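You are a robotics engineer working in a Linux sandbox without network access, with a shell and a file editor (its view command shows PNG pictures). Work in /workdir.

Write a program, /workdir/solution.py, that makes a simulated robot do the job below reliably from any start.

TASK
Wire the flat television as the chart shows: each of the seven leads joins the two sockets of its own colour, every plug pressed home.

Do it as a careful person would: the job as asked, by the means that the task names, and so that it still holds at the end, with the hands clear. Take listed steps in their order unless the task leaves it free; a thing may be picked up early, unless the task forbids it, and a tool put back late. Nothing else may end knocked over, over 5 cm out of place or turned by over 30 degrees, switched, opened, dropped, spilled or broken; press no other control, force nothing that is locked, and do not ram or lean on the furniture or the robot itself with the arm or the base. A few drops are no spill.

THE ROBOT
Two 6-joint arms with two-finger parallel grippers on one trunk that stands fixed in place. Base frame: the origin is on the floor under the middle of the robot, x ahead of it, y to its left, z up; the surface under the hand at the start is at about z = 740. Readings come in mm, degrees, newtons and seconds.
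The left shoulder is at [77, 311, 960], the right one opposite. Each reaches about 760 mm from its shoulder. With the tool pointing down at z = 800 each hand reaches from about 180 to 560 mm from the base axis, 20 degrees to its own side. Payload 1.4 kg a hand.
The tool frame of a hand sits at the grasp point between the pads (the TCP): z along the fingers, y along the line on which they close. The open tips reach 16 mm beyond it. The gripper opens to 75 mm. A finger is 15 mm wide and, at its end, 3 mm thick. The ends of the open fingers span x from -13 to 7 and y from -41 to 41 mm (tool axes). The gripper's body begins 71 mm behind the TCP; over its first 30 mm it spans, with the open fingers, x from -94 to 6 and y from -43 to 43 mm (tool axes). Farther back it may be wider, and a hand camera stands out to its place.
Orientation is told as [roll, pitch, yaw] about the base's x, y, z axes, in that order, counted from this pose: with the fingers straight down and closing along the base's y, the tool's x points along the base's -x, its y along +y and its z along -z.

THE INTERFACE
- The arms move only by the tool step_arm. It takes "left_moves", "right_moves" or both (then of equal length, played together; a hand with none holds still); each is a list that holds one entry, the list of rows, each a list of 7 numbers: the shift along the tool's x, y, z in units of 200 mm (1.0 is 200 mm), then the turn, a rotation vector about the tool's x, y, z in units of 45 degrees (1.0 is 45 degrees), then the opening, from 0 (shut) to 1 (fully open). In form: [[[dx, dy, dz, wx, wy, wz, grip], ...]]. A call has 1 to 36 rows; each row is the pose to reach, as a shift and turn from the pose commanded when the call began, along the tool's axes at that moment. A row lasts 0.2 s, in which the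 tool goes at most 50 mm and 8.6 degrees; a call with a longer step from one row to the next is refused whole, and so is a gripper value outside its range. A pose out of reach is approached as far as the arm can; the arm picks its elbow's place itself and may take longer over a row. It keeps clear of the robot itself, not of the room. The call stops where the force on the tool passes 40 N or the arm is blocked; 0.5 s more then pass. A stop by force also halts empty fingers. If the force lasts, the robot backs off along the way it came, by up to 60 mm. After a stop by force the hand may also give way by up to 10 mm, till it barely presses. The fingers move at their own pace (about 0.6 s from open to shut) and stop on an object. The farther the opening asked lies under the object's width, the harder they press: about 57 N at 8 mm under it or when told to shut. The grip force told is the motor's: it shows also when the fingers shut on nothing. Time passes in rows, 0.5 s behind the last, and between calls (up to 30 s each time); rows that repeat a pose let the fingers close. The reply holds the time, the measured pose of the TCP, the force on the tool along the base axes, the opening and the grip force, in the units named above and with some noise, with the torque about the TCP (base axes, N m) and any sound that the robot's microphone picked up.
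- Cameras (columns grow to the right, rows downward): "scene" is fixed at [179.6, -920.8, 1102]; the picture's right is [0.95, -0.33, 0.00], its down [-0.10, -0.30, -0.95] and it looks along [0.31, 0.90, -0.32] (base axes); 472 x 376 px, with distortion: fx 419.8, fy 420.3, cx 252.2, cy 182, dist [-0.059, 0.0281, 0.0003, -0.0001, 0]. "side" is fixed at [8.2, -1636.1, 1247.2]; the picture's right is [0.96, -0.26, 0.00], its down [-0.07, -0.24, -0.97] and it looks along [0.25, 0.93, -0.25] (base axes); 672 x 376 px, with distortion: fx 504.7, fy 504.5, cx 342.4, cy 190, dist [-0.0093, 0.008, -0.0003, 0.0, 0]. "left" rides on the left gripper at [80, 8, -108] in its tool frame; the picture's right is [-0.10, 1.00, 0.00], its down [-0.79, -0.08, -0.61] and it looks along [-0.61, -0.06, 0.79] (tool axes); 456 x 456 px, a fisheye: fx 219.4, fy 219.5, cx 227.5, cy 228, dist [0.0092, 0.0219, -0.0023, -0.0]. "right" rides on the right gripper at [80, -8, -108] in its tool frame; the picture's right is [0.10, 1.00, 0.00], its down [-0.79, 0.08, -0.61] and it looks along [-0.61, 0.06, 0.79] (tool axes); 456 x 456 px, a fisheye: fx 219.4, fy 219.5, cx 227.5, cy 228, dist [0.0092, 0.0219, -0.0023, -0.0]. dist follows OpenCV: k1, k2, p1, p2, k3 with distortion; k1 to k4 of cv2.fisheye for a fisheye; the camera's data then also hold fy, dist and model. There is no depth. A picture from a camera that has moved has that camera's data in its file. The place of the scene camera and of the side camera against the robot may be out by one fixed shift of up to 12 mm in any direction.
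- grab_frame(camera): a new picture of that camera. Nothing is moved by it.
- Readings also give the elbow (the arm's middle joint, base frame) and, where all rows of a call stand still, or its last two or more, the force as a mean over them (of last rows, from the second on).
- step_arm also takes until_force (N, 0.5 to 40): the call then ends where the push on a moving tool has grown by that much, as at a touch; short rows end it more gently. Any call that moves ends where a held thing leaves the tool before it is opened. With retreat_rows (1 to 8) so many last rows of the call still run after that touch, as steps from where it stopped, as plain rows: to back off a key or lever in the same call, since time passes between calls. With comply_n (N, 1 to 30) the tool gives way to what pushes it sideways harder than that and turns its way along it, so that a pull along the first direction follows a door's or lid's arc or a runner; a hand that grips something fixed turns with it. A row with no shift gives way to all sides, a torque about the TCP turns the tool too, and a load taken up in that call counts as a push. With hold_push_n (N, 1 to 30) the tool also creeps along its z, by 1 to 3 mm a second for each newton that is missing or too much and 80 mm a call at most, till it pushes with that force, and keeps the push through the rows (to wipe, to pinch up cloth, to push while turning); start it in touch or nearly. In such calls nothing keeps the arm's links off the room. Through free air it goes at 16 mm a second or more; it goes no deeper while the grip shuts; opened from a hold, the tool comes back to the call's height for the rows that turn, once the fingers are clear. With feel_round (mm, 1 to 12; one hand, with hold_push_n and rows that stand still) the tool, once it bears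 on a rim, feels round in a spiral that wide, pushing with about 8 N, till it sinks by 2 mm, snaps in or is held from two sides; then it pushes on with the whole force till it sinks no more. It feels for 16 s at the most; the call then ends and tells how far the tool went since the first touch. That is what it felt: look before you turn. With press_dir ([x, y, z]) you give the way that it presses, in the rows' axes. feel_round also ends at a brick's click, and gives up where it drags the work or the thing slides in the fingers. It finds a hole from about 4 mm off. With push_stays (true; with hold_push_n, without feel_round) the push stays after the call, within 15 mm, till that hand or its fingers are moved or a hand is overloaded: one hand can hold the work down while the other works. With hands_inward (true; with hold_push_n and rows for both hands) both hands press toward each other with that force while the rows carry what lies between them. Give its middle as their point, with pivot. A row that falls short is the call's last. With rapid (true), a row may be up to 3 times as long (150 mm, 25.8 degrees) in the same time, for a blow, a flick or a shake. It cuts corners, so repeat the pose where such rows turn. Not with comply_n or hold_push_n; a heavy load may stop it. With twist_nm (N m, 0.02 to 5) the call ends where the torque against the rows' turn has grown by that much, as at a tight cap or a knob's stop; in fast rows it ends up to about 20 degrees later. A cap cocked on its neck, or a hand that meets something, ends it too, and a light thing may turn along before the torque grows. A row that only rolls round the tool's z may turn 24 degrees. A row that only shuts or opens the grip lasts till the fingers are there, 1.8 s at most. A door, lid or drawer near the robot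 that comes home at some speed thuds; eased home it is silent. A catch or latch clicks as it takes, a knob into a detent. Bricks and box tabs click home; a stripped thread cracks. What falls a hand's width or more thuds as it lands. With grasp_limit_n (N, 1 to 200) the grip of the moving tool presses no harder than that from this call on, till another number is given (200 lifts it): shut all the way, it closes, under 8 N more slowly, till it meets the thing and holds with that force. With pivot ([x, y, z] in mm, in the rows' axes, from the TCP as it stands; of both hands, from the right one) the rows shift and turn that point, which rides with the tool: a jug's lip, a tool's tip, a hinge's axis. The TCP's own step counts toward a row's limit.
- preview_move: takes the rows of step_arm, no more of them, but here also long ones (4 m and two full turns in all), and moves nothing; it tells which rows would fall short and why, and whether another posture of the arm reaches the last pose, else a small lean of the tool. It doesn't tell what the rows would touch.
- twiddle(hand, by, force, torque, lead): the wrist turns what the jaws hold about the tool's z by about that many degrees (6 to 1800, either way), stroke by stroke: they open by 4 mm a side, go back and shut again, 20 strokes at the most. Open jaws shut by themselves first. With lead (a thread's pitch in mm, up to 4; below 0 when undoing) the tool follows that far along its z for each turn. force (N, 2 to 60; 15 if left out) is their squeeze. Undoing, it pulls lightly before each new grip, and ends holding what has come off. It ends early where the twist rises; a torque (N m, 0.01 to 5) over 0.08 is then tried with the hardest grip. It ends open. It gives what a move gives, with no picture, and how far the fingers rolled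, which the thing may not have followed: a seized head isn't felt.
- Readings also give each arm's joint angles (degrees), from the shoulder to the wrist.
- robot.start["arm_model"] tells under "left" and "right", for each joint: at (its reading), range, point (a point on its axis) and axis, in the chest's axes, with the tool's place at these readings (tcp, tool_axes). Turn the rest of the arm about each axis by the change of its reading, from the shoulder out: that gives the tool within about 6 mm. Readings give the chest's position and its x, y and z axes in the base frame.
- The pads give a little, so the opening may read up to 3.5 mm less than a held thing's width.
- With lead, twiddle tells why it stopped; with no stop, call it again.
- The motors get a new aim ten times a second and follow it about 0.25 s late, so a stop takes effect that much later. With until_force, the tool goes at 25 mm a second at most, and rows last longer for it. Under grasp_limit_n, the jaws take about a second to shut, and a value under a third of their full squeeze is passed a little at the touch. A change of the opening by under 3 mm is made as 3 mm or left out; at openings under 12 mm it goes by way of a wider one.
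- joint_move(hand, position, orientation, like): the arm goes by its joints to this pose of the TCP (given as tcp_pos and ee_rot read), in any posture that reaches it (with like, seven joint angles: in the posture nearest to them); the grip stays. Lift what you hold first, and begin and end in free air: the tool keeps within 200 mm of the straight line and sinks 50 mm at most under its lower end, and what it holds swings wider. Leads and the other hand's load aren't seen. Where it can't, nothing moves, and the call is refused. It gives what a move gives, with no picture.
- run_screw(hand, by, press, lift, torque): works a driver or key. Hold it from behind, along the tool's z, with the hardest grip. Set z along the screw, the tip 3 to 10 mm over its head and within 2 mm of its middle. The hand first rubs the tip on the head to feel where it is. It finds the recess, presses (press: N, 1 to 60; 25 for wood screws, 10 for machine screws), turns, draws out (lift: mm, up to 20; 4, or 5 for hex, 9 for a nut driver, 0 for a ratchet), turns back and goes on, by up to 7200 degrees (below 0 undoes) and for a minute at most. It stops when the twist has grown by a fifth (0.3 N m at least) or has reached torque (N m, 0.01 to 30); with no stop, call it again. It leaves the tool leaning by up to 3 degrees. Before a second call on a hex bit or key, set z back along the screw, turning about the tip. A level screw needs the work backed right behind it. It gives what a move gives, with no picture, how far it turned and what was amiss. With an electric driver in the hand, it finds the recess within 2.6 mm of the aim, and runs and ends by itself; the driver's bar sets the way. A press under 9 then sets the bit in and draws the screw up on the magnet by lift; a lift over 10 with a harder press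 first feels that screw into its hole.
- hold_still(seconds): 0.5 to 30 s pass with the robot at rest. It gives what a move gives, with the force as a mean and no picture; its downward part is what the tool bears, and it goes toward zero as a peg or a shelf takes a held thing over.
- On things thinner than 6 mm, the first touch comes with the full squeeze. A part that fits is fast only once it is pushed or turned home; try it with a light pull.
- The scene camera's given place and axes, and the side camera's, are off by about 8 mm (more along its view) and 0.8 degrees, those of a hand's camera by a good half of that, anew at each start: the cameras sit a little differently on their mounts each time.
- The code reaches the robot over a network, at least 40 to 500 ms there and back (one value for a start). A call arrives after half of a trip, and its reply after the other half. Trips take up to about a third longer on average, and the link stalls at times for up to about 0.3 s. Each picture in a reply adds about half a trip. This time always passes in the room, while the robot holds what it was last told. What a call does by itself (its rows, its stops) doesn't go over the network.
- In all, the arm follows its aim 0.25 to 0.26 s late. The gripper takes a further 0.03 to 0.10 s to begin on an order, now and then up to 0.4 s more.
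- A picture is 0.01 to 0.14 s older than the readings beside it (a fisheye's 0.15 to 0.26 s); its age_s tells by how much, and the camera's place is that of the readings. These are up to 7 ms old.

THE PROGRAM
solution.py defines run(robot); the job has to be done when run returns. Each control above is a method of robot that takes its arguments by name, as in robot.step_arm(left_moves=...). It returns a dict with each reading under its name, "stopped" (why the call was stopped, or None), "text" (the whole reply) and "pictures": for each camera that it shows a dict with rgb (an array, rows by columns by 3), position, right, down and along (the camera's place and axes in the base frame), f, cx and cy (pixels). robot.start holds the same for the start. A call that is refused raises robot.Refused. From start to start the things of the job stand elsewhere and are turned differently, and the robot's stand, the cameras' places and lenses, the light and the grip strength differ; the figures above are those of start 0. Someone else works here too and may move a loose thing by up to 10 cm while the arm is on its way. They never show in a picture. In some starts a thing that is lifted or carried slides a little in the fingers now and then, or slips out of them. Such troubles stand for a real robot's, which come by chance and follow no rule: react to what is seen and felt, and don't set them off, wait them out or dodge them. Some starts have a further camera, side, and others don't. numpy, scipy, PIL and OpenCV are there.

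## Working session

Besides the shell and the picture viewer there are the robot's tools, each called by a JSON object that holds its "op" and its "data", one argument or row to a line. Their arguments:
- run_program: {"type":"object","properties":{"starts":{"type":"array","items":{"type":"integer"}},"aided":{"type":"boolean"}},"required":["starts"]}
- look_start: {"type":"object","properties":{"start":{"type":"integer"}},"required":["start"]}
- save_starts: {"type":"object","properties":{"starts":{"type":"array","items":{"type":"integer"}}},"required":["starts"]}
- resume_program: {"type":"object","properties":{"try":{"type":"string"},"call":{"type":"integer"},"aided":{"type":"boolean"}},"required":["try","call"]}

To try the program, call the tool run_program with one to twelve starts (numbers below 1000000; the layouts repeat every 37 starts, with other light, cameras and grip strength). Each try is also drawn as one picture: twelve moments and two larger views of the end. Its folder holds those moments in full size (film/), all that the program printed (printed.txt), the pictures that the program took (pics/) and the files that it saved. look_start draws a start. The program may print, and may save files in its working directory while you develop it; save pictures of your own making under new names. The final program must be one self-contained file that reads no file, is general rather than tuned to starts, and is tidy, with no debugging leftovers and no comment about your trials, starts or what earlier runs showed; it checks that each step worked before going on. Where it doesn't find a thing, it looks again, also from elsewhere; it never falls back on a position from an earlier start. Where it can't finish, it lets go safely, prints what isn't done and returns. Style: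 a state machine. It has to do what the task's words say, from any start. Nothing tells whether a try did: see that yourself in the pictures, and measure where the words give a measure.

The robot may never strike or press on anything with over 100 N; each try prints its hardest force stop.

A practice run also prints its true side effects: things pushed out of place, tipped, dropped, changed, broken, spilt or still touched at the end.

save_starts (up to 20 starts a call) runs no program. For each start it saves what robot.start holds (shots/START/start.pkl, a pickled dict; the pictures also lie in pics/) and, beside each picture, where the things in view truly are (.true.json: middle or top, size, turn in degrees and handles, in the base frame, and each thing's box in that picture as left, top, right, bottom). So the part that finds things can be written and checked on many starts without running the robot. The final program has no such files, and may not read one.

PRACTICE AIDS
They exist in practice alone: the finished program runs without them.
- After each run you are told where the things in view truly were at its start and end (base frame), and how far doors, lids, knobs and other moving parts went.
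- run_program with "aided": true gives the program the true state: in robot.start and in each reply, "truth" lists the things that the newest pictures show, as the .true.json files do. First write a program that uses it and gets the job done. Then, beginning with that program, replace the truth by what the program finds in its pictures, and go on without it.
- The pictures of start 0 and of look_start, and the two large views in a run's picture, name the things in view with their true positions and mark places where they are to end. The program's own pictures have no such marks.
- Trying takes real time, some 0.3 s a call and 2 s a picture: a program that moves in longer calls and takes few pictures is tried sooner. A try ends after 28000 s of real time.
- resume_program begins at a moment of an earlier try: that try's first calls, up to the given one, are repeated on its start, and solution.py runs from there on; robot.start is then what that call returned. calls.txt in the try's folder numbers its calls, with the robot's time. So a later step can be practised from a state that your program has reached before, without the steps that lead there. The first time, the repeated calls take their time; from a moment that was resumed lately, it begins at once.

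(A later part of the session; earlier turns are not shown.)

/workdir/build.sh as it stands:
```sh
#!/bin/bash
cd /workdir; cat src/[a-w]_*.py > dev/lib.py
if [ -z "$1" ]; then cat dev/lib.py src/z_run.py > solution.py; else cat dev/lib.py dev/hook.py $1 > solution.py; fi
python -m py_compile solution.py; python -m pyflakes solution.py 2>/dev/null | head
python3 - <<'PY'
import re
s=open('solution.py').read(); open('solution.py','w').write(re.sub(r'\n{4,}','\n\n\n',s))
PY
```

```bash
cd /workdir && sed -n 346,690p src/f_job.py
```

```text
            self.travel({OTHER[hand]: tool, hand: self.plan_glance(hand, tool, plug, grip, aside=False)})
            arms.call("hold_still", seconds=1.5)
            view = arms.look(hand)
            seen = self.spot(view, plug, *wide)
            if seen is None:
                self.travel({hand: self.plan_glance(hand, tool, plug, grip)})
                view = arms.look(hand)
                seen = self.spot(view, plug, *wide)
            if seen is None:
                raise Setback("the hanging plug is not to be seen")
            cost, grip = self.plan_grip(hand, wanted, seen)
            if cost > limit + 0.2:
                continue
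            stations = [grip @ shift(0, 0, -45)]
            if abs(axis_plane(view, seen) @ grip[:3, 1]) > 0.75:
                stations.insert(0, self.plan_glance(hand, tool, seen, grip))
            for station in stations:
                plane = axis_plane(view, seen)
                self.travel({hand: station})
                view = arms.look(hand)
                better = self.spot(view, seen, *close, plane=plane)
                seen = seen if better is None else better
            cost, grip = self.plan_grip(hand, wanted, seen)
            if cost < limit and norm(untwist(inv(arms.tool(hand)) @ grip)[3:]) < 35:
                self.take(hand, seen, grip, partial(see, plane), hanging=True)
                if not self.measure_grasp(hand, arms.look(hand), 1.0):
                    self.let_go(hand, TAKE_GAP)
                return self.check_take()
        raise Setback("the hands cannot meet at the hanging plug")

    def take_over(self):
        """A hand takes the plug out of the other hand's fingers."""
        arms, hand, giver = self.arms, self.hand, OTHER[self.hand]
        if hand in self.holds:
            self.lower(hand)
        cost, tool, grip = self.plan_pass(giver, self.wanted)
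        if cost > 5:
            raise Setback("the hands cannot meet at the held plug")
        arms.opening[hand] = PASS_GAP
        self.travel({giver: tool, hand: grip @ shift(0, 0, -55)})
        self.check_grasp(giver)
        held = arms.tool(giver) @ self.holds[giver].plug
        grips = held @ turn(Z, [0, 180]) @ inv(self.wanted.plug)
        grip = grips[np.abs(grips - grip).sum((1, 2)).argmin()]

        def see(plug, back):
            """Hands on the same two faces see the plug; crosswise, a finger hides it, and they look at each other."""
            slack = 3 + back / 20
            if self.wanted.wide == self.holds[giver].wide:
                return self.spot(arms.look(hand), plug, (slack + 1,) * 3 + (2, 2, 3))
            views = arms.look(hand), arms.look(giver)
            held = views[1].tool @ self.holds[giver].plug
            skew, fit = find_hands(views, place(plug - held), slack)
            return shift(skew) @ held if fit > 0.9 else None

        plug = see(held, 55)
        self.take(hand, held if plug is None else plug, grip, see)
        self.let_go(giver, PICK_GAP)
        self.check_grasp(hand)
        return self.check_take()

    def check_take(self):
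        if self.hand not in self.holds or not self.holds[self.hand].suits(self.wanted):
            raise Setback("the plug sits badly in the fingers")
        return self.decide

    # ---- seating a plug

    def track(self, hand):
        """Take a picture close to the television, and find the television in it anew."""
        view = self.arms.look(hand)
        tv, found = view.fit(TV_SHARP.outline, self.seen_tv, self.seen_tv, [10, 10, 10, 3, 3, 3], (6, 4, 3, 2, 2, 1.5))
        if found < 0.5:
            tv, found = max((tv, found), track_tv(view, self.room.tv, 5, 1.2), key=lambda fit: fit[1])
        if found < 0.42:
            moved, score = find_tv(view, self.room.tv, 80)
            x, y, *_, yaw = untwist(inv(self.room.tv) @ moved)
            if score > 0.6 and np.hypot(x, y) + 3 * abs(yaw) > 12:
                self.room.tv = self.room.tv @ shift(x, y, 0) @ turn(Z, yaw)
                raise Setback("the television has been moved")
        if found < 0.35:
            raise Setback("the sockets cannot be made out")
        self.seen_tv = tv
        return view

    def sight(self):
        """Look at the held plug and its socket; returns the tip's place at the mouth, and the line of sight to it."""
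        berth, hand = self.berth, self.berth.hand
        view = self.track(hand)
        if not (self.measure_grasp(hand, view, 0.05) and self.holds[hand].suits(berth.hold, 3)):
            raise Setback("the plug has shifted in the fingers")
        tip = put(view.tool @ self.holds[hand].plug, [PLUG_TIP * Z])[0]
        self.seen_tv = shift(self.depth[hand] * unit(tip - view.eye)) @ self.seen_tv
        tip, eye = put(inv(berth.mouth(self.seen_tv)), [tip, view.eye])
        return tip, unit(tip - eye)

    def tool_for(self, tip, lean=0, *turns):
        """The tool's pose for a pose of the plug; one held too flat keeps a lean, so the camera clears the board."""
        hold = self.holds[self.berth.hand]
        lean = max(lean, min(hold.tilt - FLAT_TILT - 4, 6))
        return self.berth.plug(self.seen_tv, np.array(tip, float), lean, *turns) @ inv(hold.plug)

    def bear(self, *stages):
        """Press the tip through stages, each (place at the mouth, leans, force, rows); returns whether it snapped."""
        mouth = self.berth.mouth(self.seen_tv)
        pushes = [(self.tool_for(tip, *leans), put(mouth, [tip])[0], mouth[:3, :3] @ force, rows)
                  for tip, leans, force, rows in stages]
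        self.arms.push(self.berth.hand, *pushes)
        return self.arms.snapped

    def land(self, aim, leans):
        """Set the leaning plug's tip down on a point of the socket's mouth; returns whether it got there."""
        hand, tool = self.berth.hand, self.tool_for(aim, *leans)
        away = self.arms.run_up(hand, tool, shift(0, 0, 10) @ tool)
        for count, height in enumerate((9, 7, 7, 7, 7)):
            self.arms.close_in(hand, self.tool_for(aim + height * Z, *leans), away)
            miss = norm((self.sight()[0] - aim - height * Z) / [3, 2.2, 3])
            if miss < 1 or count > 0 and miss > 8 - 1.3 * count:
                break
        if miss < 2.5:
            self.arms.close_in(hand, self.tool_for(aim, *leans), away)
        return miss < 2.5

    def feel(self, aim, leans):
        """Touch the mouth, which tells how far from the camera the tip truly is; returns whether it has landed well."""
        hand = self.berth.hand
        self.bear((aim, leans, (1, np.sign(leans[1]), -6), 2))
        tip, way = self.sight()
        error = np.clip((tip[2] - TOUCH_HEIGHT) / way[2], -7, 7)
        self.depth[hand] = np.clip(self.depth[hand] + 0.8 * error, -9, 9)
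        if abs(error) < 2.5:
            return True
        self.arms.glide(hand, self.tool_for(aim + 16 * Z, *leans), step=10)
        self.sight()
        return self.land(aim, leans)

    def enter(self, aim, leans):
        """Slide the tongue's low corner into a corner of the slot and stand the plug up; returns whether it is in.

        A tongue that the slot has not caught slides on, so that the hand ends far aside, or stays up on the rim.
        """
        across, along = self.berth.cornering(np.sign(leans[1]))
        halfway, upright = aim * (Y if self.berth.hold.wide else X), np.multiply(along, (0.6, 0.5, 1.3))
        if self.bear((aim, leans, (1, np.sign(leans[1]), -6), 2), (halfway, leans, across, 5),
                     (-1.5 * Z, leans, along, 5), (-1.5 * Z, leans, along, 1), (-3 * Z, (), upright, 7)):
            return True
        hand, mouth = self.berth.hand, self.berth.mouth(self.seen_tv)
        tip = put(inv(mouth) @ self.arms.tool(hand) @ self.holds[hand].plug, [PLUG_TIP * Z])[0]
        caught = norm(tip[:2] / [10, 7]) < 1 and tip[2] < 0
        self.seen_tv = shift(mouth[:3, :2] @ tip[:2] * 0.7 * caught) @ self.seen_tv
        return caught

    def press(self):
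        """Push the entered plug ever harder, rocking it, till it snaps, then fully home; returns whether it did."""
        home, thrust = (SEAT_HEIGHT - PLUG_TIP) * Z, self.berth.thrust(self.seen_tv)[1]
        for force, rocking in PUSHES:
            if self.arms.snapped or self.bear(*((home, leans, force * thrust, 4) for leans in rocking)):
                break
        last = [(home, (), min(force + 5, 30) * thrust, 3)] * 2 if self.arms.snapped else []
        return self.bear(*last, (home, (), 4 * thrust, 3), (home, (), thrust, 1))

    def seat(self):
        """Bring the held plug to its socket and press it home."""
        arms, berth, misses = self.arms, self.berth, 0
        hand, helper, sides = berth.hand, OTHER[berth.hand], berth.sides(self.room)
        self.seen_tv, arms.snapped = self.room.tv, False
        self.travel({hand: self.tool_for(HOVER * Z, LEAN, sides[0]),
                     helper: self.plan_escort(berth, sides) if helper in self.holds else PARK[helper]})
        arms.glide(hand, self.tool_for(35 * Z, LEAN, sides[0]))
        self.sight()
        for count, (back, aside, lean) in enumerate(WIDE_LANDINGS if berth.hold.wide else NARROW_LANDINGS):
            side = sides[-(count % 3 == 2)]
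            go = np.array([-back, -aside * np.sign(side), 0.5]), (lean, side)
            landed = self.land(*go)
            if landed and (count % 3 != 1 or self.feel(*go)) and self.enter(*go) and self.press():
                return self.release
            tool = arms.tool(hand)
            arms.glide(hand, tool, shift(0, 0, 12) @ tool, shift(0, 0, 24) @ tool, step=10)
            if not landed:
                misses, sides = misses + 1, sides[::-1]
                self.slacken(sides, misses)
        raise Setback("the plug does not go in")

    def slacken(self, sides, misses):
        """Something holds the hand back: see whether the cable has wound round a finger, and let it hang slacker."""
        hand, helper = self.berth.hand, OTHER[self.berth.hand]
        self.arms.sag[hand] = SAG.copy()
        for holder, hold in self.holds.items():
            if hold.tilt > 0 and is_wound(self.arms.look(holder), self.colour):
                self.holds[holder] = hold.unfit_to("hang")
        if misses > 1:
            raise Setback("the hand is held back")
        if helper in self.holds:
            self.travel({helper: self.plan_escort(self.berth, sides, slack=50)})

    def release(self):
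        """Let go of the plug that has snapped home."""
        self.room.seated.add(self.berth.key)
        self.let_go(self.berth.hand, 26)
        self.rise(self.berth.hand)
        return self.decide

    def rise(self, hand):
        """Lift a hand out from among the cables; where one holds it back, go down again and try from a little aside."""
        arms = self.arms
        low = shift(0, 0, 15) @ arms.tool(hand)
        for aside in (0 * Z, *45 * level(heading(low[:3, 2]) + np.array([0, 90, -90, 180]))):
            foot = shift(aside) @ low
            top = shift(0, 0, 60) @ foot
            arms.glide(hand, foot, top)
            lag = norm(put(arms.tool(hand), [0 * Z, CAMERA]) - put(top, [0 * Z, CAMERA])).max()
            if lag < 28 or inverse(hand, top)[1] < 0:
                break
            arms.glide(hand, foot, low)

    # ---- setbacks and the end

    def unplug(self):
        """Pull the lead's seated plug out again, as the way to get hold of its loose end."""
        arms, berth = self.arms, self.berth
        hand, self.seen_tv = berth.hand, self.room.tv
        arms.opening[hand] = 32
        tool = berth.seated(self.seen_tv) @ inv(berth.hold.plug)
        self.travel({hand: tool @ shift(0, 0, -55), OTHER[hand]: PARK[OTHER[hand]]})
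        away = arms.run_up(hand, tool, tool @ shift(0, 0, -16))
        for back in (28, 10, 0):
            self.track(hand)
            tool = berth.seated(self.seen_tv) @ inv(berth.hold.plug) @ shift(-1, 0, 2)
            arms.close_in(hand, tool @ shift(0, 0, -back), away)
        arms.grip(hand, 0)
        tool = arms.tool(hand)
        for force in (18, 23, 28, 33, 38, 38) if berth.hold.fills(arms.gap(hand)) else ():
            arms.push(hand, (tool, place(tool @ berth.hold.plug), force * Z, 5))
            if self.plugs_out():
                self.room.seated.discard(berth.key)
                self.holds[hand] = berth.hold
                arms.glide(hand, shift(0, 0, 110) @ tool)
                self.measure_grasp(hand, arms.look(hand), 3.0)
                return self.decide
        arms.glide(hand, tool)
        self.let_go(hand, 32)
        raise Setback("the plug does not come out")

    def lay_down(self):
        """Let go of the lead; unless one end is seated, put it on the table, on the side of the hand that holds it."""
        hand = max(self.holds, key=self.arms.gap)
        if OTHER[hand] in self.holds:
            self.lower(OTHER[hand])
        if self.anchors():
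            self.let_go(hand, 26)
            return self.decide
        x, y, _ = place(self.room.tv)
        end, way = np.array([max(x - 50, 300), y + 285 * SIDE[hand], TABLE_Z]), level(35 * SIDE[hand])
        outs = np.array([220, 220, 140, 65, 0])
        outs = outs if self.holds[hand].tilt > 0 else 220 - outs
        course = [shift(end + out * way + up * Z) @ attitude(heading(way), 0.18 * out)
                  for out, up in zip(outs, (270, 210, 140, 70, 25))]
        self.travel({hand: course[0], OTHER[hand]: PARK[OTHER[hand]]})
        self.arms.glide(hand, *course[1:])
        self.let_go(hand, 26)
        self.lies[self.colour] = end + 80 * way
        self.fallen.add(self.colour)
        return self.decide

    def recover(self):
        """Take stock of what is still held and step back; the longer a step fails, the further back it starts again."""
        arms, failed = self.arms, self.failed
        if not self.order:
            return self.survey if self.in_a_row < 4 else self.finish
        together = len(self.holds) == 2 and norm(place(arms.tool("left") - arms.tool("right"))) < 50
        if failed == self.take_over and together:
            self.let_go(min(HANDS, key=lambda hand: (arms.gap(hand) > CABLE_GAP, hand != self.hand)), PASS_GAP)
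        for hand in HANDS:
            tool = arms.tool(hand)
            if hand in self.holds and arms.gap(hand) < EMPTY_GAP:
                del self.holds[hand]
                self.lies[self.colour] = self.room.ground(place(tool))
                self.fallen.add(self.colour)
            if failed == self.seat and arms.snapped and hand == self.berth.hand:
                return self.release
            if hand not in self.holds and arms.opening[hand] < 20:
                arms.grip(hand, 26)
            if self.room.clearance(place(tool)) < 45:
                self.rise(hand)
            elif hand == self.hand and hand not in self.holds and failed in (self.take_hanging, self.take_over):
                arms.glide(hand, tool @ shift(0, 0, -45))
        self.learn(failed)
        stuck = self.in_a_row >= (6 if self.anchors() else 4) or self.setbacks[self.colour] >= MOST_SETBACKS
        if any(stuck or arms.gap(hand) < CABLE_GAP for hand in self.holds):
            return self.lay_down
        return self.decide

    def learn(self, failed):
        """Note what a failed step tells about the berth, the lead and the holds, so that another way is taken.

        A lead that is hard to pick off the table may wait for the others; one on the television would be buried.
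        """
        if failed == self.fetch and self.room.off_tv(self.lies.get(self.colour, 0 * Z)) > 0:
            self.misses[self.colour] += 1
        if failed in (self.take_hanging, self.take_over, self.seat, self.unplug):
            self.grudges[self.berth.name] += 0.25
        if failed == self.take_hanging:
            self.kinked.add(self.colour)
        again = self.in_a_row >= 2
        for hand, hold in self.holds.items():
            if failed == self.seat and (again or "hang" in hold.unfit):
                self.holds[hand] = hold.unfit_to("seat" if hand == self.berth.hand else "hang")
            if failed == self.take_over and again and hand != self.hand and not self.anchors():
                self.holds[hand] = hold.unfit_to("pass")

    def inspect(self):
        """Look over the seated plugs; those are out that look so, and at least as many as were heard to come out."""
        room, ratings = self.room, {key: [0.8] for key in self.room.seated}
        for hand, (x, y, yaw, pitch) in product(HANDS, INSPECTION_VIEWS):
            self.arms.opening[hand], self.seen_tv = FULL_OPEN, room.tv
            with suppress(Setback):
                self.look_at(hand, put(room.tv, [(x, y * SIDE[hand], 0)])[0], 240, yaw * SIDE[hand], pitch)
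                view = self.track(hand)
                for (colour, index), seen in ratings.items():
                    rating = rate_plugged(view, colour, self.seen_tv @ shift(*SOCKETS[colour][index], 0))
                    seen += [] if rating is None else [rating]
        ranked = sorted((np.mean(seen), key) for key, seen in ratings.items())
        room.seated = {key for rating, key in ranked[self.plugs_out():] if rating > 0.1}
        self.setbacks.update(3 * [colour for colour, _ in ratings.keys() - room.seated])
        self.arms.plugs_home = len(room.seated)
        return self.decide if self.waiting() else self.finish

    def give_up(self):
        """Even putting the lead down keeps failing: open the hands where they are, and stand clear."""
        for hand in HANDS:
            with suppress(Setback, self.arms.robot.Refused):
                self.let_go(hand, 26)
        with suppress(Setback, self.arms.robot.Refused):
            self.finish()
        return None

    def finish(self):
        self.travel(PARK)
        return None
```

```bash
cd /workdir && cat dev/x5.py && cat dev/hook.py && cat sm.py && cat dev/endview.py && ./build.sh dev/x5.py
```

```text
_po = plan_order
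def plan_order(room):
    p = _po(room); log(p, J[0].arms.offset); return p
def run(robot):
    CAP[0] = 1600
    devrun(robot, lambda j: j.run())


# ---- development hooks
import pickle, time, traceback
np.set_printoptions(precision=1, suppress=True, linewidth=200)
LOGF = open('log.txt', 'w'); LOOKS = []; J = [None]; NCALL = [0]; CAP = [99999]; WALL = Counter()
def log(*a):
    t = J[0].arms.reading['time_s'] if J[0] else 0
    print(f'{t:6.1f} #{NCALL[0]}', *a, file=LOGF, flush=True)
class Proxy:
    def __init__(s, r): s.r = r; s.start = r.start; s.Refused = r.Refused; s.truth = r.start.get('truth')
    def __getattr__(s, n):
        def f(**k):
            if NCALL[0] >= CAP[0]: raise RuntimeError('cap')
            t0 = time.time(); rep = getattr(s.r, n)(**k); NCALL[0] += 1; WALL[n] += time.time() - t0; WALL['n' + n] += 1
            if rep.get('truth'): s.truth = rep['truth']
            odd = [l for l in rep['text'].split('\n') if l and not l.startswith(('time_s', 'left_', 'right_', 'chest', 'stops so far', 'left joints allow', 'right joints allow', 'head pan'))]
            if odd and n != 'grab_frame': log('   TEXT', n, odd)
            return rep
        return f
_look = Arms.look
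def look(s, h):
    v = _look(s, h); p = dict(s.picture); p['rgb'] = None
    v.rec = dict(n=NCALL[0], h=h, pic=p, tool=v.tool, mount=s.mount[h], gap=v.gap, bal=s.balance[h], fits=[], truth=s.robot.truth, state=STATE[0], colour=J[0].colour, tv=J[0].room.tv)
    LOOKS.append(v.rec); return v
Arms.look = look
_fp = find_plug
def find_plug(view, colour, prior, spread):
    pose, f = _fp(view, colour, prior, spread); view.rec['fits'].append(('plug', colour, prior, np.array(spread), pose, f))
    T = [np.array(t['centre']) for t in view.rec['truth'] or [] if t['name'] == colour + ' plug']
    c = put(pose, [(0, 0, 3.5)])[0]
    log('   plug', view.rec['h'][0], f'{f:.2f}', 'in tool', place(inv(view.tool) @ pose), round(Hold(inv(view.tool) @ pose).tilt), round(roll_between(turn(Y, Hold(inv(view.tool) @ pose).tilt), inv(view.tool) @ pose)), 'd', untwist(inv(prior) @ pose), 'err', min((c - t for t in T), key=norm) if T else '')
    return pose, f
_fl = find_lead
def find_lead(view, colour, *a, **k):
    p, sc = _fl(view, colour, *a, **k); view.rec['fits'].append(('lead', colour, p, sc))
    if sc > .3: log('   lead', colour, round(sc, 2), p[0], p[-1])
    return p, sc
_flp = find_loose_plug
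def find_loose_plug(view, colour, *a, **k):
    global find_plug
    keep, find_plug = find_plug, _fp
    try: p, sc = _flp(view, colour, *a, **k)
    finally: find_plug = keep
    view.rec['fits'].append(('lead', colour, p, sc))
    if sc > .2: log('   loose', colour, round(sc, 2), p[0], p[-1])
    return p, sc
_ft = find_tv
def find_tv(view, *a):
    p, f = _ft(view, *a); view.rec['fits'].append(('tv', p, f)); log('   tv', round(f, 2), untwist(p)); return p, f
_op = optimise
def optimise(cost, centre, *a):
    t = time.process_time(); x, c = _op(cost, centre, *a)
    if c > .3: log('   opt', len(x), round(c, 2), x if len(x) < 7 else '', round(time.process_time() - t, 1))
    return x, c
STATE = ['']
def wrap(cls, name, after=None, state=False):
    f = getattr(cls, name)
    def g(s, *a, **k):
        if state: STATE[0] = name; log(name.upper(), s.colour, s.hand, round(s.wanted.tilt) if s.wanted and name[:4] == 'take' else '', s.berth.name if s.berth and name != 'recover' else '', {h: (round(v.tilt), round(v.front), 'wn'[not v.wide]) for h, v in s.holds.items()})
        try: r = f(s, *a, **k)
        except Setback as e:
            if state: log('SETBACK', e)
            raise
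        except (ArithmeticError, LookupError, ValueError) as e:
            if state: log('ERROR', traceback.format_exc()); _print('ERROR', name, repr(e)[:100])
            raise
        if after: after(s, r, *a)
        return r
    g.__name__ = name; setattr(cls, name, g)
for n in ('survey', 'fetch', 'take_hanging', 'take_over', 'seat', 'release', 'unplug', 'lay_down', 'recover', 'finish', 'inspect'):
    if hasattr(Job, n): wrap(Job, n, state=True)
def true_plug(j, near):
    T = [t for t in j.arms.robot.truth or [] if t['name'] == j.colour + ' plug']
    return min(T, key=lambda t: norm(np.array(t['centre']) - near)) if T else None
def _sight(s, r):
    b = s.berth
    LOOKS[-1]['fits'].append(('tv', s.seen_tv, 1)); LOOKS[-1]['berth'] = (b.hand, b.colour, b.index, b.yaw, b.hold.tilt)
    pl = s.arms.tool(b.hand) @ s.holds[b.hand].plug
    p = inv(b.mouth(s.seen_tv)) @ pl @ inv(inv(b.mouth(s.seen_tv)) @ frame(b.seated(s.seen_tv)[:3, :3]))
    t = true_plug(s, place(pl))
    log('  tip', r[0], 'h %.1f' % (r[0][2] - r[0][0] * r[1][2] / r[1][0]), 'rot', untwist(p)[3:], *(('true', b.mouth(s.seen_tv)[:3, :3].T @ (t['centre'] + 13.5 * pl[:3, 2] - place(b.mouth(s.seen_tv))), t['yaw'], t['tilt']) if t else ()))
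wrap(Job, 'sight', _sight)
wrap(Job, 'press', lambda s, r: log(' PRESS', r))
wrap(Job, 'enter', lambda s, r, aim, leans: log(' ENTER', aim, leans, put(inv(s.berth.mouth(s.seen_tv)) @ s.arms.tool(s.berth.hand) @ s.holds[s.berth.hand].plug, [PLUG_TIP * Z])[0], bool(r)))
wrap(Arms, 'grip', lambda s, r, h, o: log('  grip', h, o, 'gap', s.gap(h), 'z', place(s.tool(h))))
wrap(Arms, 'push', lambda s, r, h, *st: log('  push', st[-1][2], 'F', np.array(s.reading[h + '_force'])))
wrap(Job, 'plan_offer', lambda s, r, *a: log('  offer %.2f' % r[0], place(r[1]).round(), np.round(attitude_angles(r[1]))))
wrap(Job, 'plan_grip', lambda s, r, *a: log('  gripcost %.2f' % r[0]))
wrap(Job, 'plan_pass', lambda s, r, *a: log('  pass %.2f' % r[0], place(r[1]).round(), np.round(attitude_angles(r[1])), np.round(attitude_angles(r[2]))))
wrap(Job, 'plan_pick', lambda s, r, h, *a: r[0] < 9 and log('  pick', h, '%.2f' % r[0], place(r[1]).round(), round(r[2].tilt), r[2].wide))
wrap(Job, 'plan_lowering', lambda s, r, h, *a: log('  lower', h, place(r).round(), np.round(attitude_angles(r))))
wrap(Job, 'feel', lambda s, r, *a: log(' FEEL', s.depth))
wrap(Job, 'rise', lambda s, r, h: log('  rise lag', norm(put(s.arms.tool(h), [0 * Z, CAMERA]) - put(forward(h, s.arms.aim[h] - s.arms.sag[h]), [0 * Z, CAMERA]))))
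_play = Arms.play
def play(s, rows, *a):
    try: _play(s, rows, *a)
    finally:
        if 'other arm' in s.reading['text']:
            P = {h: Posture(h, np.array(rows[h]) if h in rows else s.aim[h][None], 20) for h in HANDS}
            log('   ARMS dist', P['left'].distance(P['right'].balls, RADII).round())
Arms.play = play
import sys as _sys
COV = set()
def _line(code, n):
    if code.co_filename == devrun.__code__.co_filename: COV.add(n)
    return _sys.monitoring.DISABLE
def devrun(robot, main):
    try:
        _sys.monitoring.use_tool_id(1, 'cov'); _sys.monitoring.register_callback(1, _sys.monitoring.events.LINE, _line); _sys.monitoring.set_events(1, _sys.monitoring.events.LINE)
    except Exception as e: log('nocov', e)
    t = time.process_time(); J[0] = Job(Proxy(robot))
    try: main(J[0])
    except Exception as e: print(repr(e)[:150]); log(traceback.format_exc())
    pickle.dump(LOOKS, open('L.pkl', 'wb')); open('cov.txt', 'w').write(' '.join(map(str, sorted(COV))))
    print('seated', len(J[0].room.seated), 'cpu', round(time.process_time() - t)); log('WALL', {k: round(v) for k, v in WALL.items()})
_print = print
def print(*a, **k):
    if k or not str(a[0]).split(',')[0] in (*SOCKETS, 'start'): _print(*a, **k)
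LAYOUTS = {0: [('blu', 357, 267), ('blu', 600, 248), ('bro', 500, -335), ('bro', 706, -254), ('ora', 306, 286), ('ora', 524, 391), ('red', 470, -473), ('red', 712, -388), ('yel', 410, 295), ('yel', 666, 287)], 1: [('blu', 308, 380), ('blu', 533, 285), ('bro', 353, -213), ('bro', 565, -275), ('ora', 354, 487), ('ora', 595, 489), ('red', 315, -370), ('red', 570, -340), ('yel', 194, 406), ('yel', 450, 393)], 2: [('blu', 271, 285), ('blu', 514, 280), ('bro', 195, -192), ('bro', 387, -302), ('ora', 304, 448), ('ora', 534, 521), ('red', 299, -326), ('red', 546, -392), ('yel', 200, 376), ('yel', 455, 357)], 3: [('blu', 180, 354), ('blu', 423, 362), ('bro', 206, -185), ('bro', 423, -224), ('ora', 198, 542), ('ora', 440, 535), ('red', 380, -278), ('red', 636, -276), ('yel', 210, 389), ('yel', 466, 374)], 4: [('blu', 384, 263), ('blu', 627, 252), ('bro', 384, -377), ('bro', 604, -354), ('ora', 297, 327), ('ora', 518, 424), ('red', 472, -375), ('red', 728, -390), ('yel', 380, 311), ('yel', 637, 297)], 5: [('blu', 202, 419), ('blu', 440, 364), ('bro', 307, -204), ('bro', 524, -246), ('ora', 201, 559), ('ora', 439, 517), ('red', 192, -275), ('red', 446, -244), ('yel', 306, 376), ('yel', 560, 370)], 6: [('blu', 231, 300), ('blu', 474, 318), ('bro', 389, -269), ('bro', 572, -145), ('ora', 201, 378), ('ora', 425, 468), ('red', 300, -302), ('red', 536, -399), ('yel', 298, 335), ('yel', 551, 376)], 7: [('blu', 256, 404), ('blu', 497, 367), ('bro', 309, -254), ('bro', 528, -283), ('ora', 401, 548), ('ora', 641, 518), ('red', 241, -363), ('red', 496, -333), ('yel', 227, 456), ('yel', 480, 414)], 8: [('blu', 275, 352), ('blu', 518, 356), ('bro', 281, -154), ('bro', 469, -271), ('ora', 391, 533), ('ora', 629, 491), ('red', 339, -317), ('red', 589, -264), ('yel', 342, 315), ('yel', 583, 402)],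 9: [('blu', 332, 345), ('blu', 573, 311), ('bro', 526, -340), ('bro', 712, -221), ('ora', 329, 491), ('ora', 570, 465), ('red', 372, -355), ('red', 627, -383), ('yel', 337, 389), ('yel', 592, 359)], 10: [('blu', 414, 292), ('blu', 657, 276), ('bro', 296, -233), ('bro', 509, -287), ('ora', 480, 440), ('ora', 719, 406), ('red', 377, -330), ('red', 629, -283), ('yel', 281, 304), ('yel', 535, 335)], 11: [('blu', 393, 267), ('blu', 636, 271), ('bro', 461, -334), ('bro', 674, -274), ('ora', 448, 325), ('ora', 688, 292), ('red', 429, -430), ('red', 663, -326), ('yel', 293, 312), ('yel', 536, 234)], 12: [('blu', 435, 329), ('blu', 653, 427), ('bro', 429, -265), ('bro', 650, -257), ('ora', 281, 400), ('ora', 521, 427), ('red', 340, -361), ('red', 596, -367), ('yel', 409, 400), ('yel', 653, 322)], 13: [('blu', 302, 396), ('blu', 544, 368), ('bro', 296, -231), ('bro', 514, -193), ('ora', 398, 607), ('ora', 609, 489), ('red', 444, -226), ('red', 671, -343), ('yel', 422, 421), ('yel', 678, 420)], 14: [('blu', 285, 349), ('blu', 528, 340), ('bro', 266, -243), ('bro', 486, -221), ('ora', 405, 438), ('ora', 645, 438), ('red', 405, -327), ('red', 657, -370), ('yel', 396, 358), ('yel', 541, 525)], 15: [('blu', 458, 318), ('blu', 697, 270), ('bro', 383, -230), ('bro', 581, -322), ('ora', 405, 431), ('ora', 644, 464), ('red', 405, -310), ('red', 659, -339), ('yel', 524, 370), ('yel', 766, 285)], 16: [('blu', 190, 387), ('blu', 433, 401), ('bro', 243, -229), ('bro', 462, -203), ('ora', 219, 618), ('ora', 443, 526), ('red', 382, -272), ('red', 637, -289), ('yel', 367, 428), ('yel', 604, 527)], 17: [('blu', 404, 246), ('blu', 647, 239), ('bro', 306, -314), ('bro', 520, -370), ('ora', 305, 344), ('ora', 544, 315), ('red', 396, -350), ('red', 644, -411), ('yel', 424, 295), ('yel', 658, 193)], 18: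 [('blu', 368, 380), ('blu', 611, 364), ('bro', 281, -149), ('bro', 493, -158), ('ora', 193, 547), ('ora', 434, 533), ('red', 327, -268), ('red', 572, -340), ('yel', 204, 389), ('yel', 447, 472)], 19: [('blu', 339, 286), ('blu', 581, 314), ('bro', 448, -288), ('bro', 668, -269), ('ora', 324, 432), ('ora', 559, 488), ('red', 320, -308), ('red', 576, -287), ('yel', 338, 341), ('yel', 576, 436)]}
def layout(robot):
    mine = {(t['name'][:3], int(t['centre'][0]), int(t['centre'][1])) for t in robot.start.get('truth') or []}
    return max(LAYOUTS, key=lambda k: len(mine & set(LAYOUTS[k])))
_fh = find_hands
def find_hands(views, skew, slack):
    s, f = _fh(views, skew, slack); log('   hands %.2f' % f, 'skew', skew, '->', s, 'giver in tool', put(inv(views[0].tool), [place(views[1].tool) + s])[0])
    views[0].rec['hands'] = (s, f); return s, f
_rp = rate_plugged
def rate_plugged(view, colour, socket):
    r = _rp(view, colour, socket)
    if r is not None: view.rec.setdefault('rated', []).append((colour, int(np.argmin([norm(place(socket) - place(J[0].room.socket(colour, i))) for i in (0, 1)])), r))
    return r
def _insp(s, r):
    R = {}
    for l in LOOKS[-16:]:
        for c, i, v in l.get('rated', []) if l['state'] == 'inspect' else []: R.setdefault(c[:3] + str(i), []).append(v)
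    log(' RATED', len(s.room.seated), ' '.join(f'{k}:{np.mean(v):.2f}/{len(v)}' for k, v in sorted(R.items(), key=lambda kv: np.mean(kv[1]))))
wrap(Job, 'inspect', _insp)
import sys,re,glob,collections
short={'FETCH':'F','TAKE_OVER':'TO','TAKE_HANGING':'TH','SEAT':'S','UNPLUG':'U','LAY_DOWN':'LAY','INSPECT':'I','FINISH':'END','SURVEY':'SV'}
why={'not well between':'pinch','no longer there':'gone','was not found':'nolead','lies out of reach':'far','not to be seen':'noplug','cannot meet':'meet','plug is out of reach':'reach','get round':'gives','sits badly':'bad','slipped out':'SLIP','made out':'tv','has shifted':'shift','does not go in':'noin','come out':'noout','left the tool':'DROP','blocked':'BLOCK','force':'FORCE','(out of reach':'OOR'}
tot=collections.Counter()
for d in sorted(glob.glob(f'runs/{sys.argv[1]}_start*'),key=lambda s:int(s.split('start')[1])):
    out=[];col=None;st=None
    try: lines=open(d+'/log.txt').read().split('\n')
    except: continue
    for l in lines:
        w=l.split()
        if len(w)<3: continue
        if w[2] in short:
            if w[3]!=col: col=w[3]; out.append(f'[{col}]')
            st=short[w[2]]; out.append(st+w[1]); tot[st]+=1
        elif w[2]=='SETBACK':
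            k=next((v for k,v in why.items() if k in l),l[20:60]); out[-1]+='!'+k; tot[st+'!'+k]+=1
        elif w[2]=='ENTER': out[-1]+='+' if w[-1]=='True' else '-'; tot['enter'+w[-1]]+=1
        elif w[2]=='PRESS': out[-1]+='P' if w[-1]=='True' else 'p'; tot['press'+w[-1]]+=1
        elif 'heard: pop' in l or 'heard: thud' in l: out[-1]+='(pop)' if 'pop' in l else '(thud)'
        elif w[2]=='WALL' and len(sys.argv)>2: out.append(l[12:])
        elif w[2]=='Traceback' and 'cap' not in ''.join(lines[-6:]): out.append('CRASH')
    print(d.split('start')[1]+':',' '.join(out))
print(dict(sorted(tot.items())))
import sys,glob,os,cv2,numpy as np
run=sys.argv[1]; back=int(sys.argv[2]) if len(sys.argv)>2 else 1; ims=[]
for d in sorted(glob.glob(f'/workdir/runs/{run}_*'),key=lambda d:int(d.split('start')[1])):
    fs=sorted(glob.glob(d+'/pics/*.png'),key=lambda f:int(os.path.basename(f).split('_')[0]))
    im=cv2.imread(fs[-back])[10:270,60:400]; im=np.clip(im*(120/np.median(im)),0,255).astype(np.uint8)
    im=cv2.resize(im,None,fx=1.5,fy=1.5,interpolation=cv2.INTER_CUBIC)[::-1,::-1].copy()
    cv2.putText(im,d.split('start')[1],(5,25),0,.9,(255,255,255),2); ims.append(im)
while len(ims)%3: ims.append(0*ims[0])
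cv2.imwrite('/workdir/v/a.png',np.vstack([np.hstack(ims[i:i+3]) for i in range(0,len(ims),3)]))
```

{"op": "run_program", "data": {
  "starts": [3,8,9,11,15,18,23,25]
}}

```text
start 3: the program ran to its end; ended at 1404 s after 653 calls; force stops 0; side effects: none; picture: runs/044_start3/film.png
truly, at the start (base frame, mm): brown lead middle [314.0, -205.0, 744.0]; brown plug middle [206.0, -185.0, 748.0], turned -100.0 degrees; brown plug middle [423.0, -224.0, 748.0], turned -100.0 degrees; orange lead middle [319.0, 539.0, 744.0]; orange plug middle [198.0, 542.0, 748.0], turned -92.0 degrees; orange plug middle [440.0, 535.0, 748.0], turned -92.0 degrees; red lead middle [508.0, -277.0, 744.0]; red plug middle [380.0, -278.0, 748.0], turned -90.0 degrees; red plug middle [636.0, -276.0, 748.0], turned -90.0 degrees; blue lead middle [301.0, 358.0, 744.0]; blue plug middle [180.0, 354.0, 748.0], turned -88.0 degrees; blue plug middle [423.0, 362.0, 748.0], turned -88.0 degrees; yellow lead middle [338.0, 382.0, 744.0]; yellow plug middle [210.0, 389.0, 748.0], turned -93.0 degrees; yellow plug middle [466.0, 374.0, 748.0], turned -93.0 degrees; white lead middle [393.0, -183.0, 744.0]
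truly, at the end (base frame, mm): brown lead middle [330.0, 296.0, 817.0]; brown plug middle [374.0, 264.0, 786.0], turned 179.0 degrees; brown plug middle [299.0, 294.0, 786.0], turned 179.0 degrees; orange lead middle [466.0, 216.0, 845.0]; orange plug middle [456.0, 265.0, 786.0], turned -1.0 degrees; orange plug middle [499.0, 169.0, 786.0], turned 178.0 degrees; red lead middle [422.0, 129.0, 845.0]; red plug middle [404.0, 67.0, 786.0], turned -3.0 degrees; red plug middle [408.0, 187.0, 786.0], turned 0.0 degrees; blue lead middle [439.0, 64.0, 825.0]; blue plug middle [495.0, 103.0, 786.0], turned 179.0 degrees; blue plug middle [432.0, 16.0, 786.0], turned -4.0 degrees; yellow lead middle [326.0, -48.0, 806.0]; yellow plug middle [405.0, -43.0, 786.0], turned -1.0 degrees; yellow plug middle [287.0, -62.0, 786.0], turned -3.0 degrees; white lead middle [300.0, 107.0, 835.0]
All seven leads are wired.
seated 14 cpu 175

start 8: the program ran to its end; ended at 1574 s after 777 calls; force stops 1, the hardest at 40 N; side effects: none; picture: runs/044_start8/film.png
truly, at the start (base frame, mm): brown lead middle [375.0, -212.0, 744.0]; brown plug middle [281.0, -154.0, 748.0], turned -122.0 degrees; brown plug middle [469.0, -271.0, 748.0], turned -122.0 degrees; orange lead middle [510.0, 512.0, 744.0]; orange plug middle [391.0, 533.0, 748.0], turned -100.0 degrees; orange plug middle [629.0, 491.0, 748.0], turned -100.0 degrees; red lead middle [464.0, -290.0, 744.0]; red plug middle [339.0, -317.0, 748.0], turned -78.0 degrees; red plug middle [589.0, -264.0, 748.0], turned -78.0 degrees; blue lead middle [397.0, 357.0, 744.0]; blue plug middle [275.0, 352.0, 748.0], turned -89.0 degrees; blue plug middle [518.0, 356.0, 748.0], turned -94.0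 degrees; yellow lead middle [463.0, 356.0, 744.0]; yellow plug middle [342.0, 315.0, 748.0], turned -73.0 degrees; yellow plug middle [583.0, 402.0, 748.0], turned -68.0 degrees; white lead middle [533.0, -209.0, 744.0]
truly, at the end (base frame, mm): brown lead middle [452.0, 277.0, 821.0]; brown plug middle [492.0, 242.0, 786.0], turned -178.0 degrees; brown plug middle [416.0, 270.0, 786.0], turned -178.0 degrees; orange lead middle [599.0, 210.0, 825.0]; orange plug middle [574.0, 248.0, 786.0], turned 1.0 degrees; orange plug middle [621.0, 154.0, 786.0], turned -178.0 degrees; red lead middle [534.0, 109.0, 847.0]; red plug middle [530.0, 48.0, 786.0], turned -179.0 degrees; red plug middle [529.0, 168.0, 786.0], turned 1.0 degrees; blue lead middle [611.0, 34.0, 836.0]; blue plug middle [619.0, 89.0, 786.0], turned -179.0 degrees; blue plug middle [561.0, -2.0, 786.0], turned -180.0 degrees; yellow lead middle [478.0, -102.0, 830.0]; yellow plug middle [418.0, -86.0, 786.0], turned 1.0 degrees; yellow plug middle [536.0, -62.0, 786.0], turned 1.0 degrees; white lead middle [459.0, 109.0, 815.0]
All seven leads are wired.
seated 14 cpu 187

start 9: the program ran to its end; ended at 1635 s after 784 calls; force stops 0; side effects: none; picture: runs/044_start9/film.png
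truly, at the start (base frame, mm): brown lead middle [619.0, -281.0, 744.0]; brown plug middle [526.0, -340.0, 748.0], turned -57.0 degrees; brown plug middle [712.0, -221.0, 748.0], turned -57.0 degrees; orange lead middle [450.0, 478.0, 744.0]; orange plug middle [329.0, 491.0, 748.0], turned -96.0 degrees; orange plug middle [570.0, 465.0, 748.0], turned -96.0 degrees; red lead middle [499.0, -369.0, 744.0]; red plug middle [372.0, -355.0, 748.0], turned -96.0 degrees; red plug middle [627.0, -383.0, 748.0], turned -96.0 degrees; blue lead middle [453.0, 329.0, 744.0]; blue plug middle [332.0, 345.0, 748.0], turned -98.0 degrees; blue plug middle [573.0, 311.0, 748.0], turned -98.0 degrees; yellow lead middle [464.0, 374.0, 744.0]; yellow plug middle [337.0, 389.0, 748.0], turned -97.0 degrees; yellow plug middle [592.0, 359.0, 748.0], turned -97.0 degrees; white lead middle [518.0, -242.0, 744.0]
truly, at the end (base frame, mm): brown lead middle [429.0, 209.0, 808.0]; brown plug middle [468.0, 211.0, 786.0], turned 178.0 degrees; brown plug middle [394.0, 244.0, 786.0], turned -3.0 degrees; orange lead middle [555.0, 177.0, 804.0]; orange plug middle [551.0, 212.0, 786.0], turned -2.0 degrees; orange plug middle [591.0, 115.0, 786.0], turned 178.0 degrees; red lead middle [485.0, 76.0, 837.0]; red plug middle [495.0, 14.0, 787.0], turned 177.0 degrees; red plug middle [501.0, 135.0, 786.0], turned -3.0 degrees; blue lead middle [523.0, 16.0, 801.0]; blue plug middle [585.0, 50.0, 786.0], turned 176.0 degrees; blue plug middle [521.0, -36.0, 786.0], turned -3.0 degrees; yellow lead middle [415.0, -100.0, 812.0]; yellow plug middle [493.0, -95.0, 786.0], turned -2.0 degrees; yellow plug middle [374.0, -111.0, 786.0], turned -4.0 degrees; white lead middle [395.0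, 67.0, 811.0]
All seven leads are wired.
seated 14 cpu 217

start 11: the program ran to its end; ended at 2012 s after 836 calls; force stops 1, the hardest at 40 N; side effects: none; picture: runs/044_start11/film.png
truly, at the start (base frame, mm): brown lead middle [567.0, -304.0, 744.0]; brown plug middle [461.0, -334.0, 748.0], turned -74.0 degrees; brown plug middle [674.0, -274.0, 748.0], turned -74.0 degrees; orange lead middle [568.0, 309.0, 744.0]; orange plug middle [448.0, 325.0, 748.0], turned -98.0 degrees; orange plug middle [688.0, 292.0, 748.0], turned -98.0 degrees; red lead middle [546.0, -378.0, 744.0]; red plug middle [429.0, -430.0, 748.0], turned -66.0 degrees; red plug middle [663.0, -326.0, 748.0], turned -66.0 degrees; blue lead middle [515.0, 269.0, 744.0]; blue plug middle [393.0, 267.0, 748.0], turned -90.0 degrees; blue plug middle [636.0, 271.0, 748.0], turned -90.0 degrees; yellow lead middle [417.0, 281.0, 745.0]; yellow plug middle [293.0, 312.0, 748.0], turned -99.0 degrees; yellow plug middle [536.0, 234.0, 748.0], turned -116.0 degrees; white lead middle [500.0, -275.0, 744.0]
truly, at the end (base frame, mm): brown lead middle [439.0, 146.0, 813.0]; brown plug middle [489.0, 144.0, 786.0], turned 169.0 degrees; brown plug middle [421.0, 187.0, 786.0], turned 167.0 degrees; orange lead middle [582.0, 87.0, 809.0]; orange plug middle [571.0, 132.0, 786.0], turned 170.0 degrees; orange plug middle [596.0, 30.0, 786.0], turned -11.0 degrees; red lead middle [501.0, 5.0, 849.0]; red plug middle [485.0, -54.0, 786.0], turned 169.0 degrees; red plug middle [510.0, 63.0, 786.0], turned -12.0 degrees; blue lead middle [523.0, -54.0, 805.0]; blue plug middle [581.0, -33.0, 786.0], turned -13.0 degrees; blue plug middle [504.0, -110.0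, 786.0], turned -12.0 degrees; yellow lead middle [393.0, -146.0, 813.0]; yellow plug middle [467.0, -163.0, 786.0], turned 169.0 degrees; yellow plug middle [347.0, -161.0, 786.0], turned -12.0 degrees; white lead middle [428.0, 25.0, 804.0]
All seven leads are wired.
seated 14 cpu 212

start 15: the program ran to its end; ended at 1475 s after 767 calls; force stops 2, the hardest at 40 N; side effects: none; picture: runs/044_start15/film.png
truly, at the start (base frame, mm): brown lead middle [478.0, -287.0, 745.0]; brown plug middle [383.0, -230.0, 748.0], turned -128.0 degrees; brown plug middle [581.0, -322.0, 748.0], turned -102.0 degrees; orange lead middle [524.0, 447.0, 744.0]; orange plug middle [405.0, 431.0, 748.0], turned -82.0 degrees; orange plug middle [644.0, 464.0, 748.0], turned -82.0 degrees; red lead middle [532.0, -325.0, 744.0]; red plug middle [405.0, -310.0, 748.0], turned -97.0 degrees; red plug middle [659.0, -339.0, 748.0], turned -97.0 degrees; blue lead middle [578.0, 294.0, 744.0]; blue plug middle [458.0, 318.0, 748.0], turned -101.0 degrees; blue plug middle [697.0, 270.0, 748.0], turned -101.0 degrees; yellow lead middle [645.0, 327.0, 744.0]; yellow plug middle [524.0, 370.0, 748.0], turned -109.0 degrees; yellow plug middle [766.0, 285.0, 748.0], turned -109.0 degrees; white lead middle [480.0, -260.0, 744.0]
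truly, at the end (base frame, mm): brown lead middle [409.0, 195.0, 833.0]; brown plug middle [454.0, 204.0, 786.0], turned -177.0 degrees; brown plug middle [377.0, 228.0, 786.0], turned -179.0 degrees; orange lead middle [570.0, 166.0, 836.0]; orange plug middle [536.0, 212.0, 786.0], turned 4.0 degrees; orange plug middle [586.0, 119.0, 786.0], turned -176.0 degrees; red lead middle [514.0, 70.0, 843.0]; red plug middle [499.0, 11.0, 786.0], turned -176.0 degrees; red plug middle [494.0, 131.0, 786.0], turned 3.0 degrees; blue lead middle [544.0, 18.0, 839.0]; blue plug middle [587.0, 54.0, 786.0], turned 0.0 degrees; blue plug middle [531.0, -39.0, 786.0], turned 2.0 degrees; yellow lead middle [445.0, -140.0, 823.0]; yellow plug middle [391.0, -127.0, 786.0], turned -178.0 degrees; yellow plug middle [508.0, -99.0, 786.0], turned -176.0 degrees; white lead middle [423.0, 71.0, 811.0]
All seven leads are wired.
seated 14 cpu 203

start 18: the program ran to its end; ended at 1414 s after 715 calls; force stops 0; side effects: none; picture: runs/044_start18/film.png
truly, at the start (base frame, mm): brown lead middle [387.0, -173.0, 745.0]; brown plug middle [281.0, -149.0, 748.0], turned -111.0 degrees; brown plug middle [493.0, -158.0, 748.0], turned -70.0 degrees; orange lead middle [313.0, 539.0, 744.0]; orange plug middle [193.0, 547.0, 748.0], turned -93.0 degrees; orange plug middle [434.0, 533.0, 748.0], turned -91.0 degrees; red lead middle [450.0, -304.0, 744.0]; red plug middle [327.0, -268.0, 748.0], turned -106.0 degrees; red plug middle [572.0, -340.0, 748.0], turned -107.0 degrees; blue lead middle [490.0, 372.0, 744.0]; blue plug middle [368.0, 380.0, 748.0], turned -94.0 degrees; blue plug middle [611.0, 364.0, 748.0], turned -94.0 degrees; yellow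 lead middle [325.0, 430.0, 744.0]; yellow plug middle [204.0, 389.0, 748.0], turned -71.0 degrees; yellow plug middle [447.0, 472.0, 748.0], turned -71.0 degrees; white lead middle [362.0, -162.0, 744.0]
truly, at the end (base frame, mm): brown lead middle [280.0, 268.0, 808.0]; brown plug middle [252.0, 307.0, 786.0], turned 3.0 degrees; brown plug middle [329.0, 282.0, 786.0], turned 3.0 degrees; orange lead middle [429.0, 242.0, 843.0]; orange plug middle [411.0, 293.0, 786.0], turned 4.0 degrees; orange plug middle [462.0, 199.0, 786.0], turned -177.0 degrees; red lead middle [377.0, 154.0, 849.0]; red plug middle [376.0, 90.0, 786.0], turned 3.0 degrees; red plug middle [370.0, 211.0, 786.0], turned 3.0 degrees; blue lead middle [428.0, 86.0, 843.0]; blue plug middle [463.0, 136.0, 786.0], turned 1.0 degrees; blue plug middle [409.0, 42.0, 786.0], turned 1.0 degrees; yellow lead middle [315.0, -34.0, 822.0]; yellow plug middle [387.0, -19.0, 786.0], turned 4.0 degrees; yellow plug middle [270.0, -48.0, 786.0], turned 3.0 degrees; white lead middle [271.0, 120.0, 835.0]
All seven leads are wired.
seated 14 cpu 196

start 23: the program ran to its end; ended at 2056 s after 909 calls; force stops 1, the hardest at 40 N; side effects: none; picture: runs/044_start23/film.png
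truly, at the start (base frame, mm): brown lead middle [487.0, -211.0, 745.0]; brown plug middle [379.0, -234.0, 748.0], turned -81.0 degrees; brown plug middle [593.0, -180.0, 748.0], turned -71.0 degrees; orange lead middle [616.0, 503.0, 744.0]; orange plug middle [500.0, 468.0, 748.0], turned -73.0 degrees; orange plug middle [731.0, 537.0, 748.0], turned -73.0 degrees; red lead middle [577.0, -318.0, 744.0]; red plug middle [451.0, -302.0, 748.0], turned -97.0 degrees; red plug middle [704.0, -335.0, 748.0], turned -97.0 degrees; blue lead middle [491.0, 370.0, 744.0]; blue plug middle [369.0, 361.0, 748.0], turned -86.0 degrees; blue plug middle [612.0, 378.0, 748.0], turned -86.0 degrees; yellow lead middle [605.0, 411.0, 744.0]; yellow plug middle [490.0, 355.0, 748.0], turned -63.0 degrees; yellow plug middle [724.0, 461.0, 748.0], turned -70.0 degrees; white lead middle [609.0, -208.0, 744.0]
truly, at the end (base frame, mm): brown lead middle [479.0, 253.0, 830.0]; brown plug middle [435.0, 273.0, 786.0], turned 172.0 degrees; brown plug middle [506.0, 233.0, 786.0], turned 171.0 degrees; orange lead middle [589.0, 178.0, 803.0]; orange plug middle [588.0, 225.0, 786.0], turned 172.0 degrees; orange plug middle [617.0, 124.0, 786.0], turned -8.0 degrees; red lead middle [524.0, 92.0, 848.0]; red plug middle [511.0, 34.0, 786.0], turned 169.0 degrees; red plug middle [530.0, 153.0, 786.0], turned -11.0 degrees; blue lead middle [564.0, 30.0, 843.0]; blue plug middle [605.0, 60.0, 786.0], turned -11.0 degrees; blue plug middle [532.0, -21.0, 786.0], turned -9.0 degrees; yellow lead middle [417.0, -85.0, 812.0]; yellow plug middle [498.0, -75.0, 786.0], turned 172.0 degrees; yellow plug middle [378.0, -77.0, 787.0], turned -9.0 degrees; white lead middle [441.0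, 70.0, 817.0]
All seven leads are wired.
seated 14 cpu 229

start 25: the program ran to its end; ended at 3306 s after 1264 calls; force stops 0; side effects: none; picture: runs/044_start25/film.png
truly, at the start (base frame, mm): brown lead middle [534.0, -329.0, 744.0]; brown plug middle [427.0, -354.0, 748.0], turned -76.0 degrees; brown plug middle [641.0, -302.0, 748.0], turned -76.0 degrees; orange lead middle [352.0, 309.0, 744.0]; orange plug middle [244.0, 254.0, 748.0], turned -63.0 degrees; orange plug middle [460.0, 364.0, 748.0], turned -63.0 degrees; red lead middle [379.0, -425.0, 744.0]; red plug middle [255.0, -455.0, 748.0], turned -76.0 degrees; red plug middle [504.0, -395.0, 748.0], turned -77.0 degrees; blue lead middle [449.0, 260.0, 744.0]; blue plug middle [327.0, 269.0, 748.0], turned -95.0 degrees; blue plug middle [570.0, 250.0, 748.0], turned -95.0 degrees; yellow lead middle [372.0, 240.0, 744.0]; yellow plug middle [251.0, 200.0, 748.0], turned -71.0 degrees; yellow plug middle [493.0, 282.0, 748.0], turned -69.0 degrees; white lead middle [417.0, -311.0, 744.0]
truly, at the end (base frame, mm): brown lead middle [380.0, 136.0, 839.0]; brown plug middle [428.0, 142.0, 786.0], turned -173.0 degrees; brown plug middle [349.0, 161.0, 786.0], turned -173.0 degrees; orange lead middle [521.0, 101.0, 832.0]; orange plug middle [509.0, 158.0, 786.0], turned 8.0 degrees; orange plug middle [566.0, 68.0, 786.0], turned 5.0 degrees; red lead middle [471.0, 31.0, 800.0]; red plug middle [488.0, -46.0, 786.0], turned -173.0 degrees; red plug middle [474.0, 73.0, 786.0], turned -171.0 degrees; blue lead middle [524.0, -34.0, 830.0]; blue plug middle [572.0, 4.0, 786.0], turned 5.0 degrees; blue plug middle [524.0, -93.0, 786.0], turned 7.0 degrees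; yellow lead middle [443.0, -198.0, 823.0]; yellow plug middle [391.0, -192.0, 786.0], turned 6.0 degrees; yellow plug middle [506.0, -155.0, 785.0], turned 9.0 degrees; white lead middle [385.0, -3.0, 814.0]
Not wired: green.
seated 12 cpu 854
```

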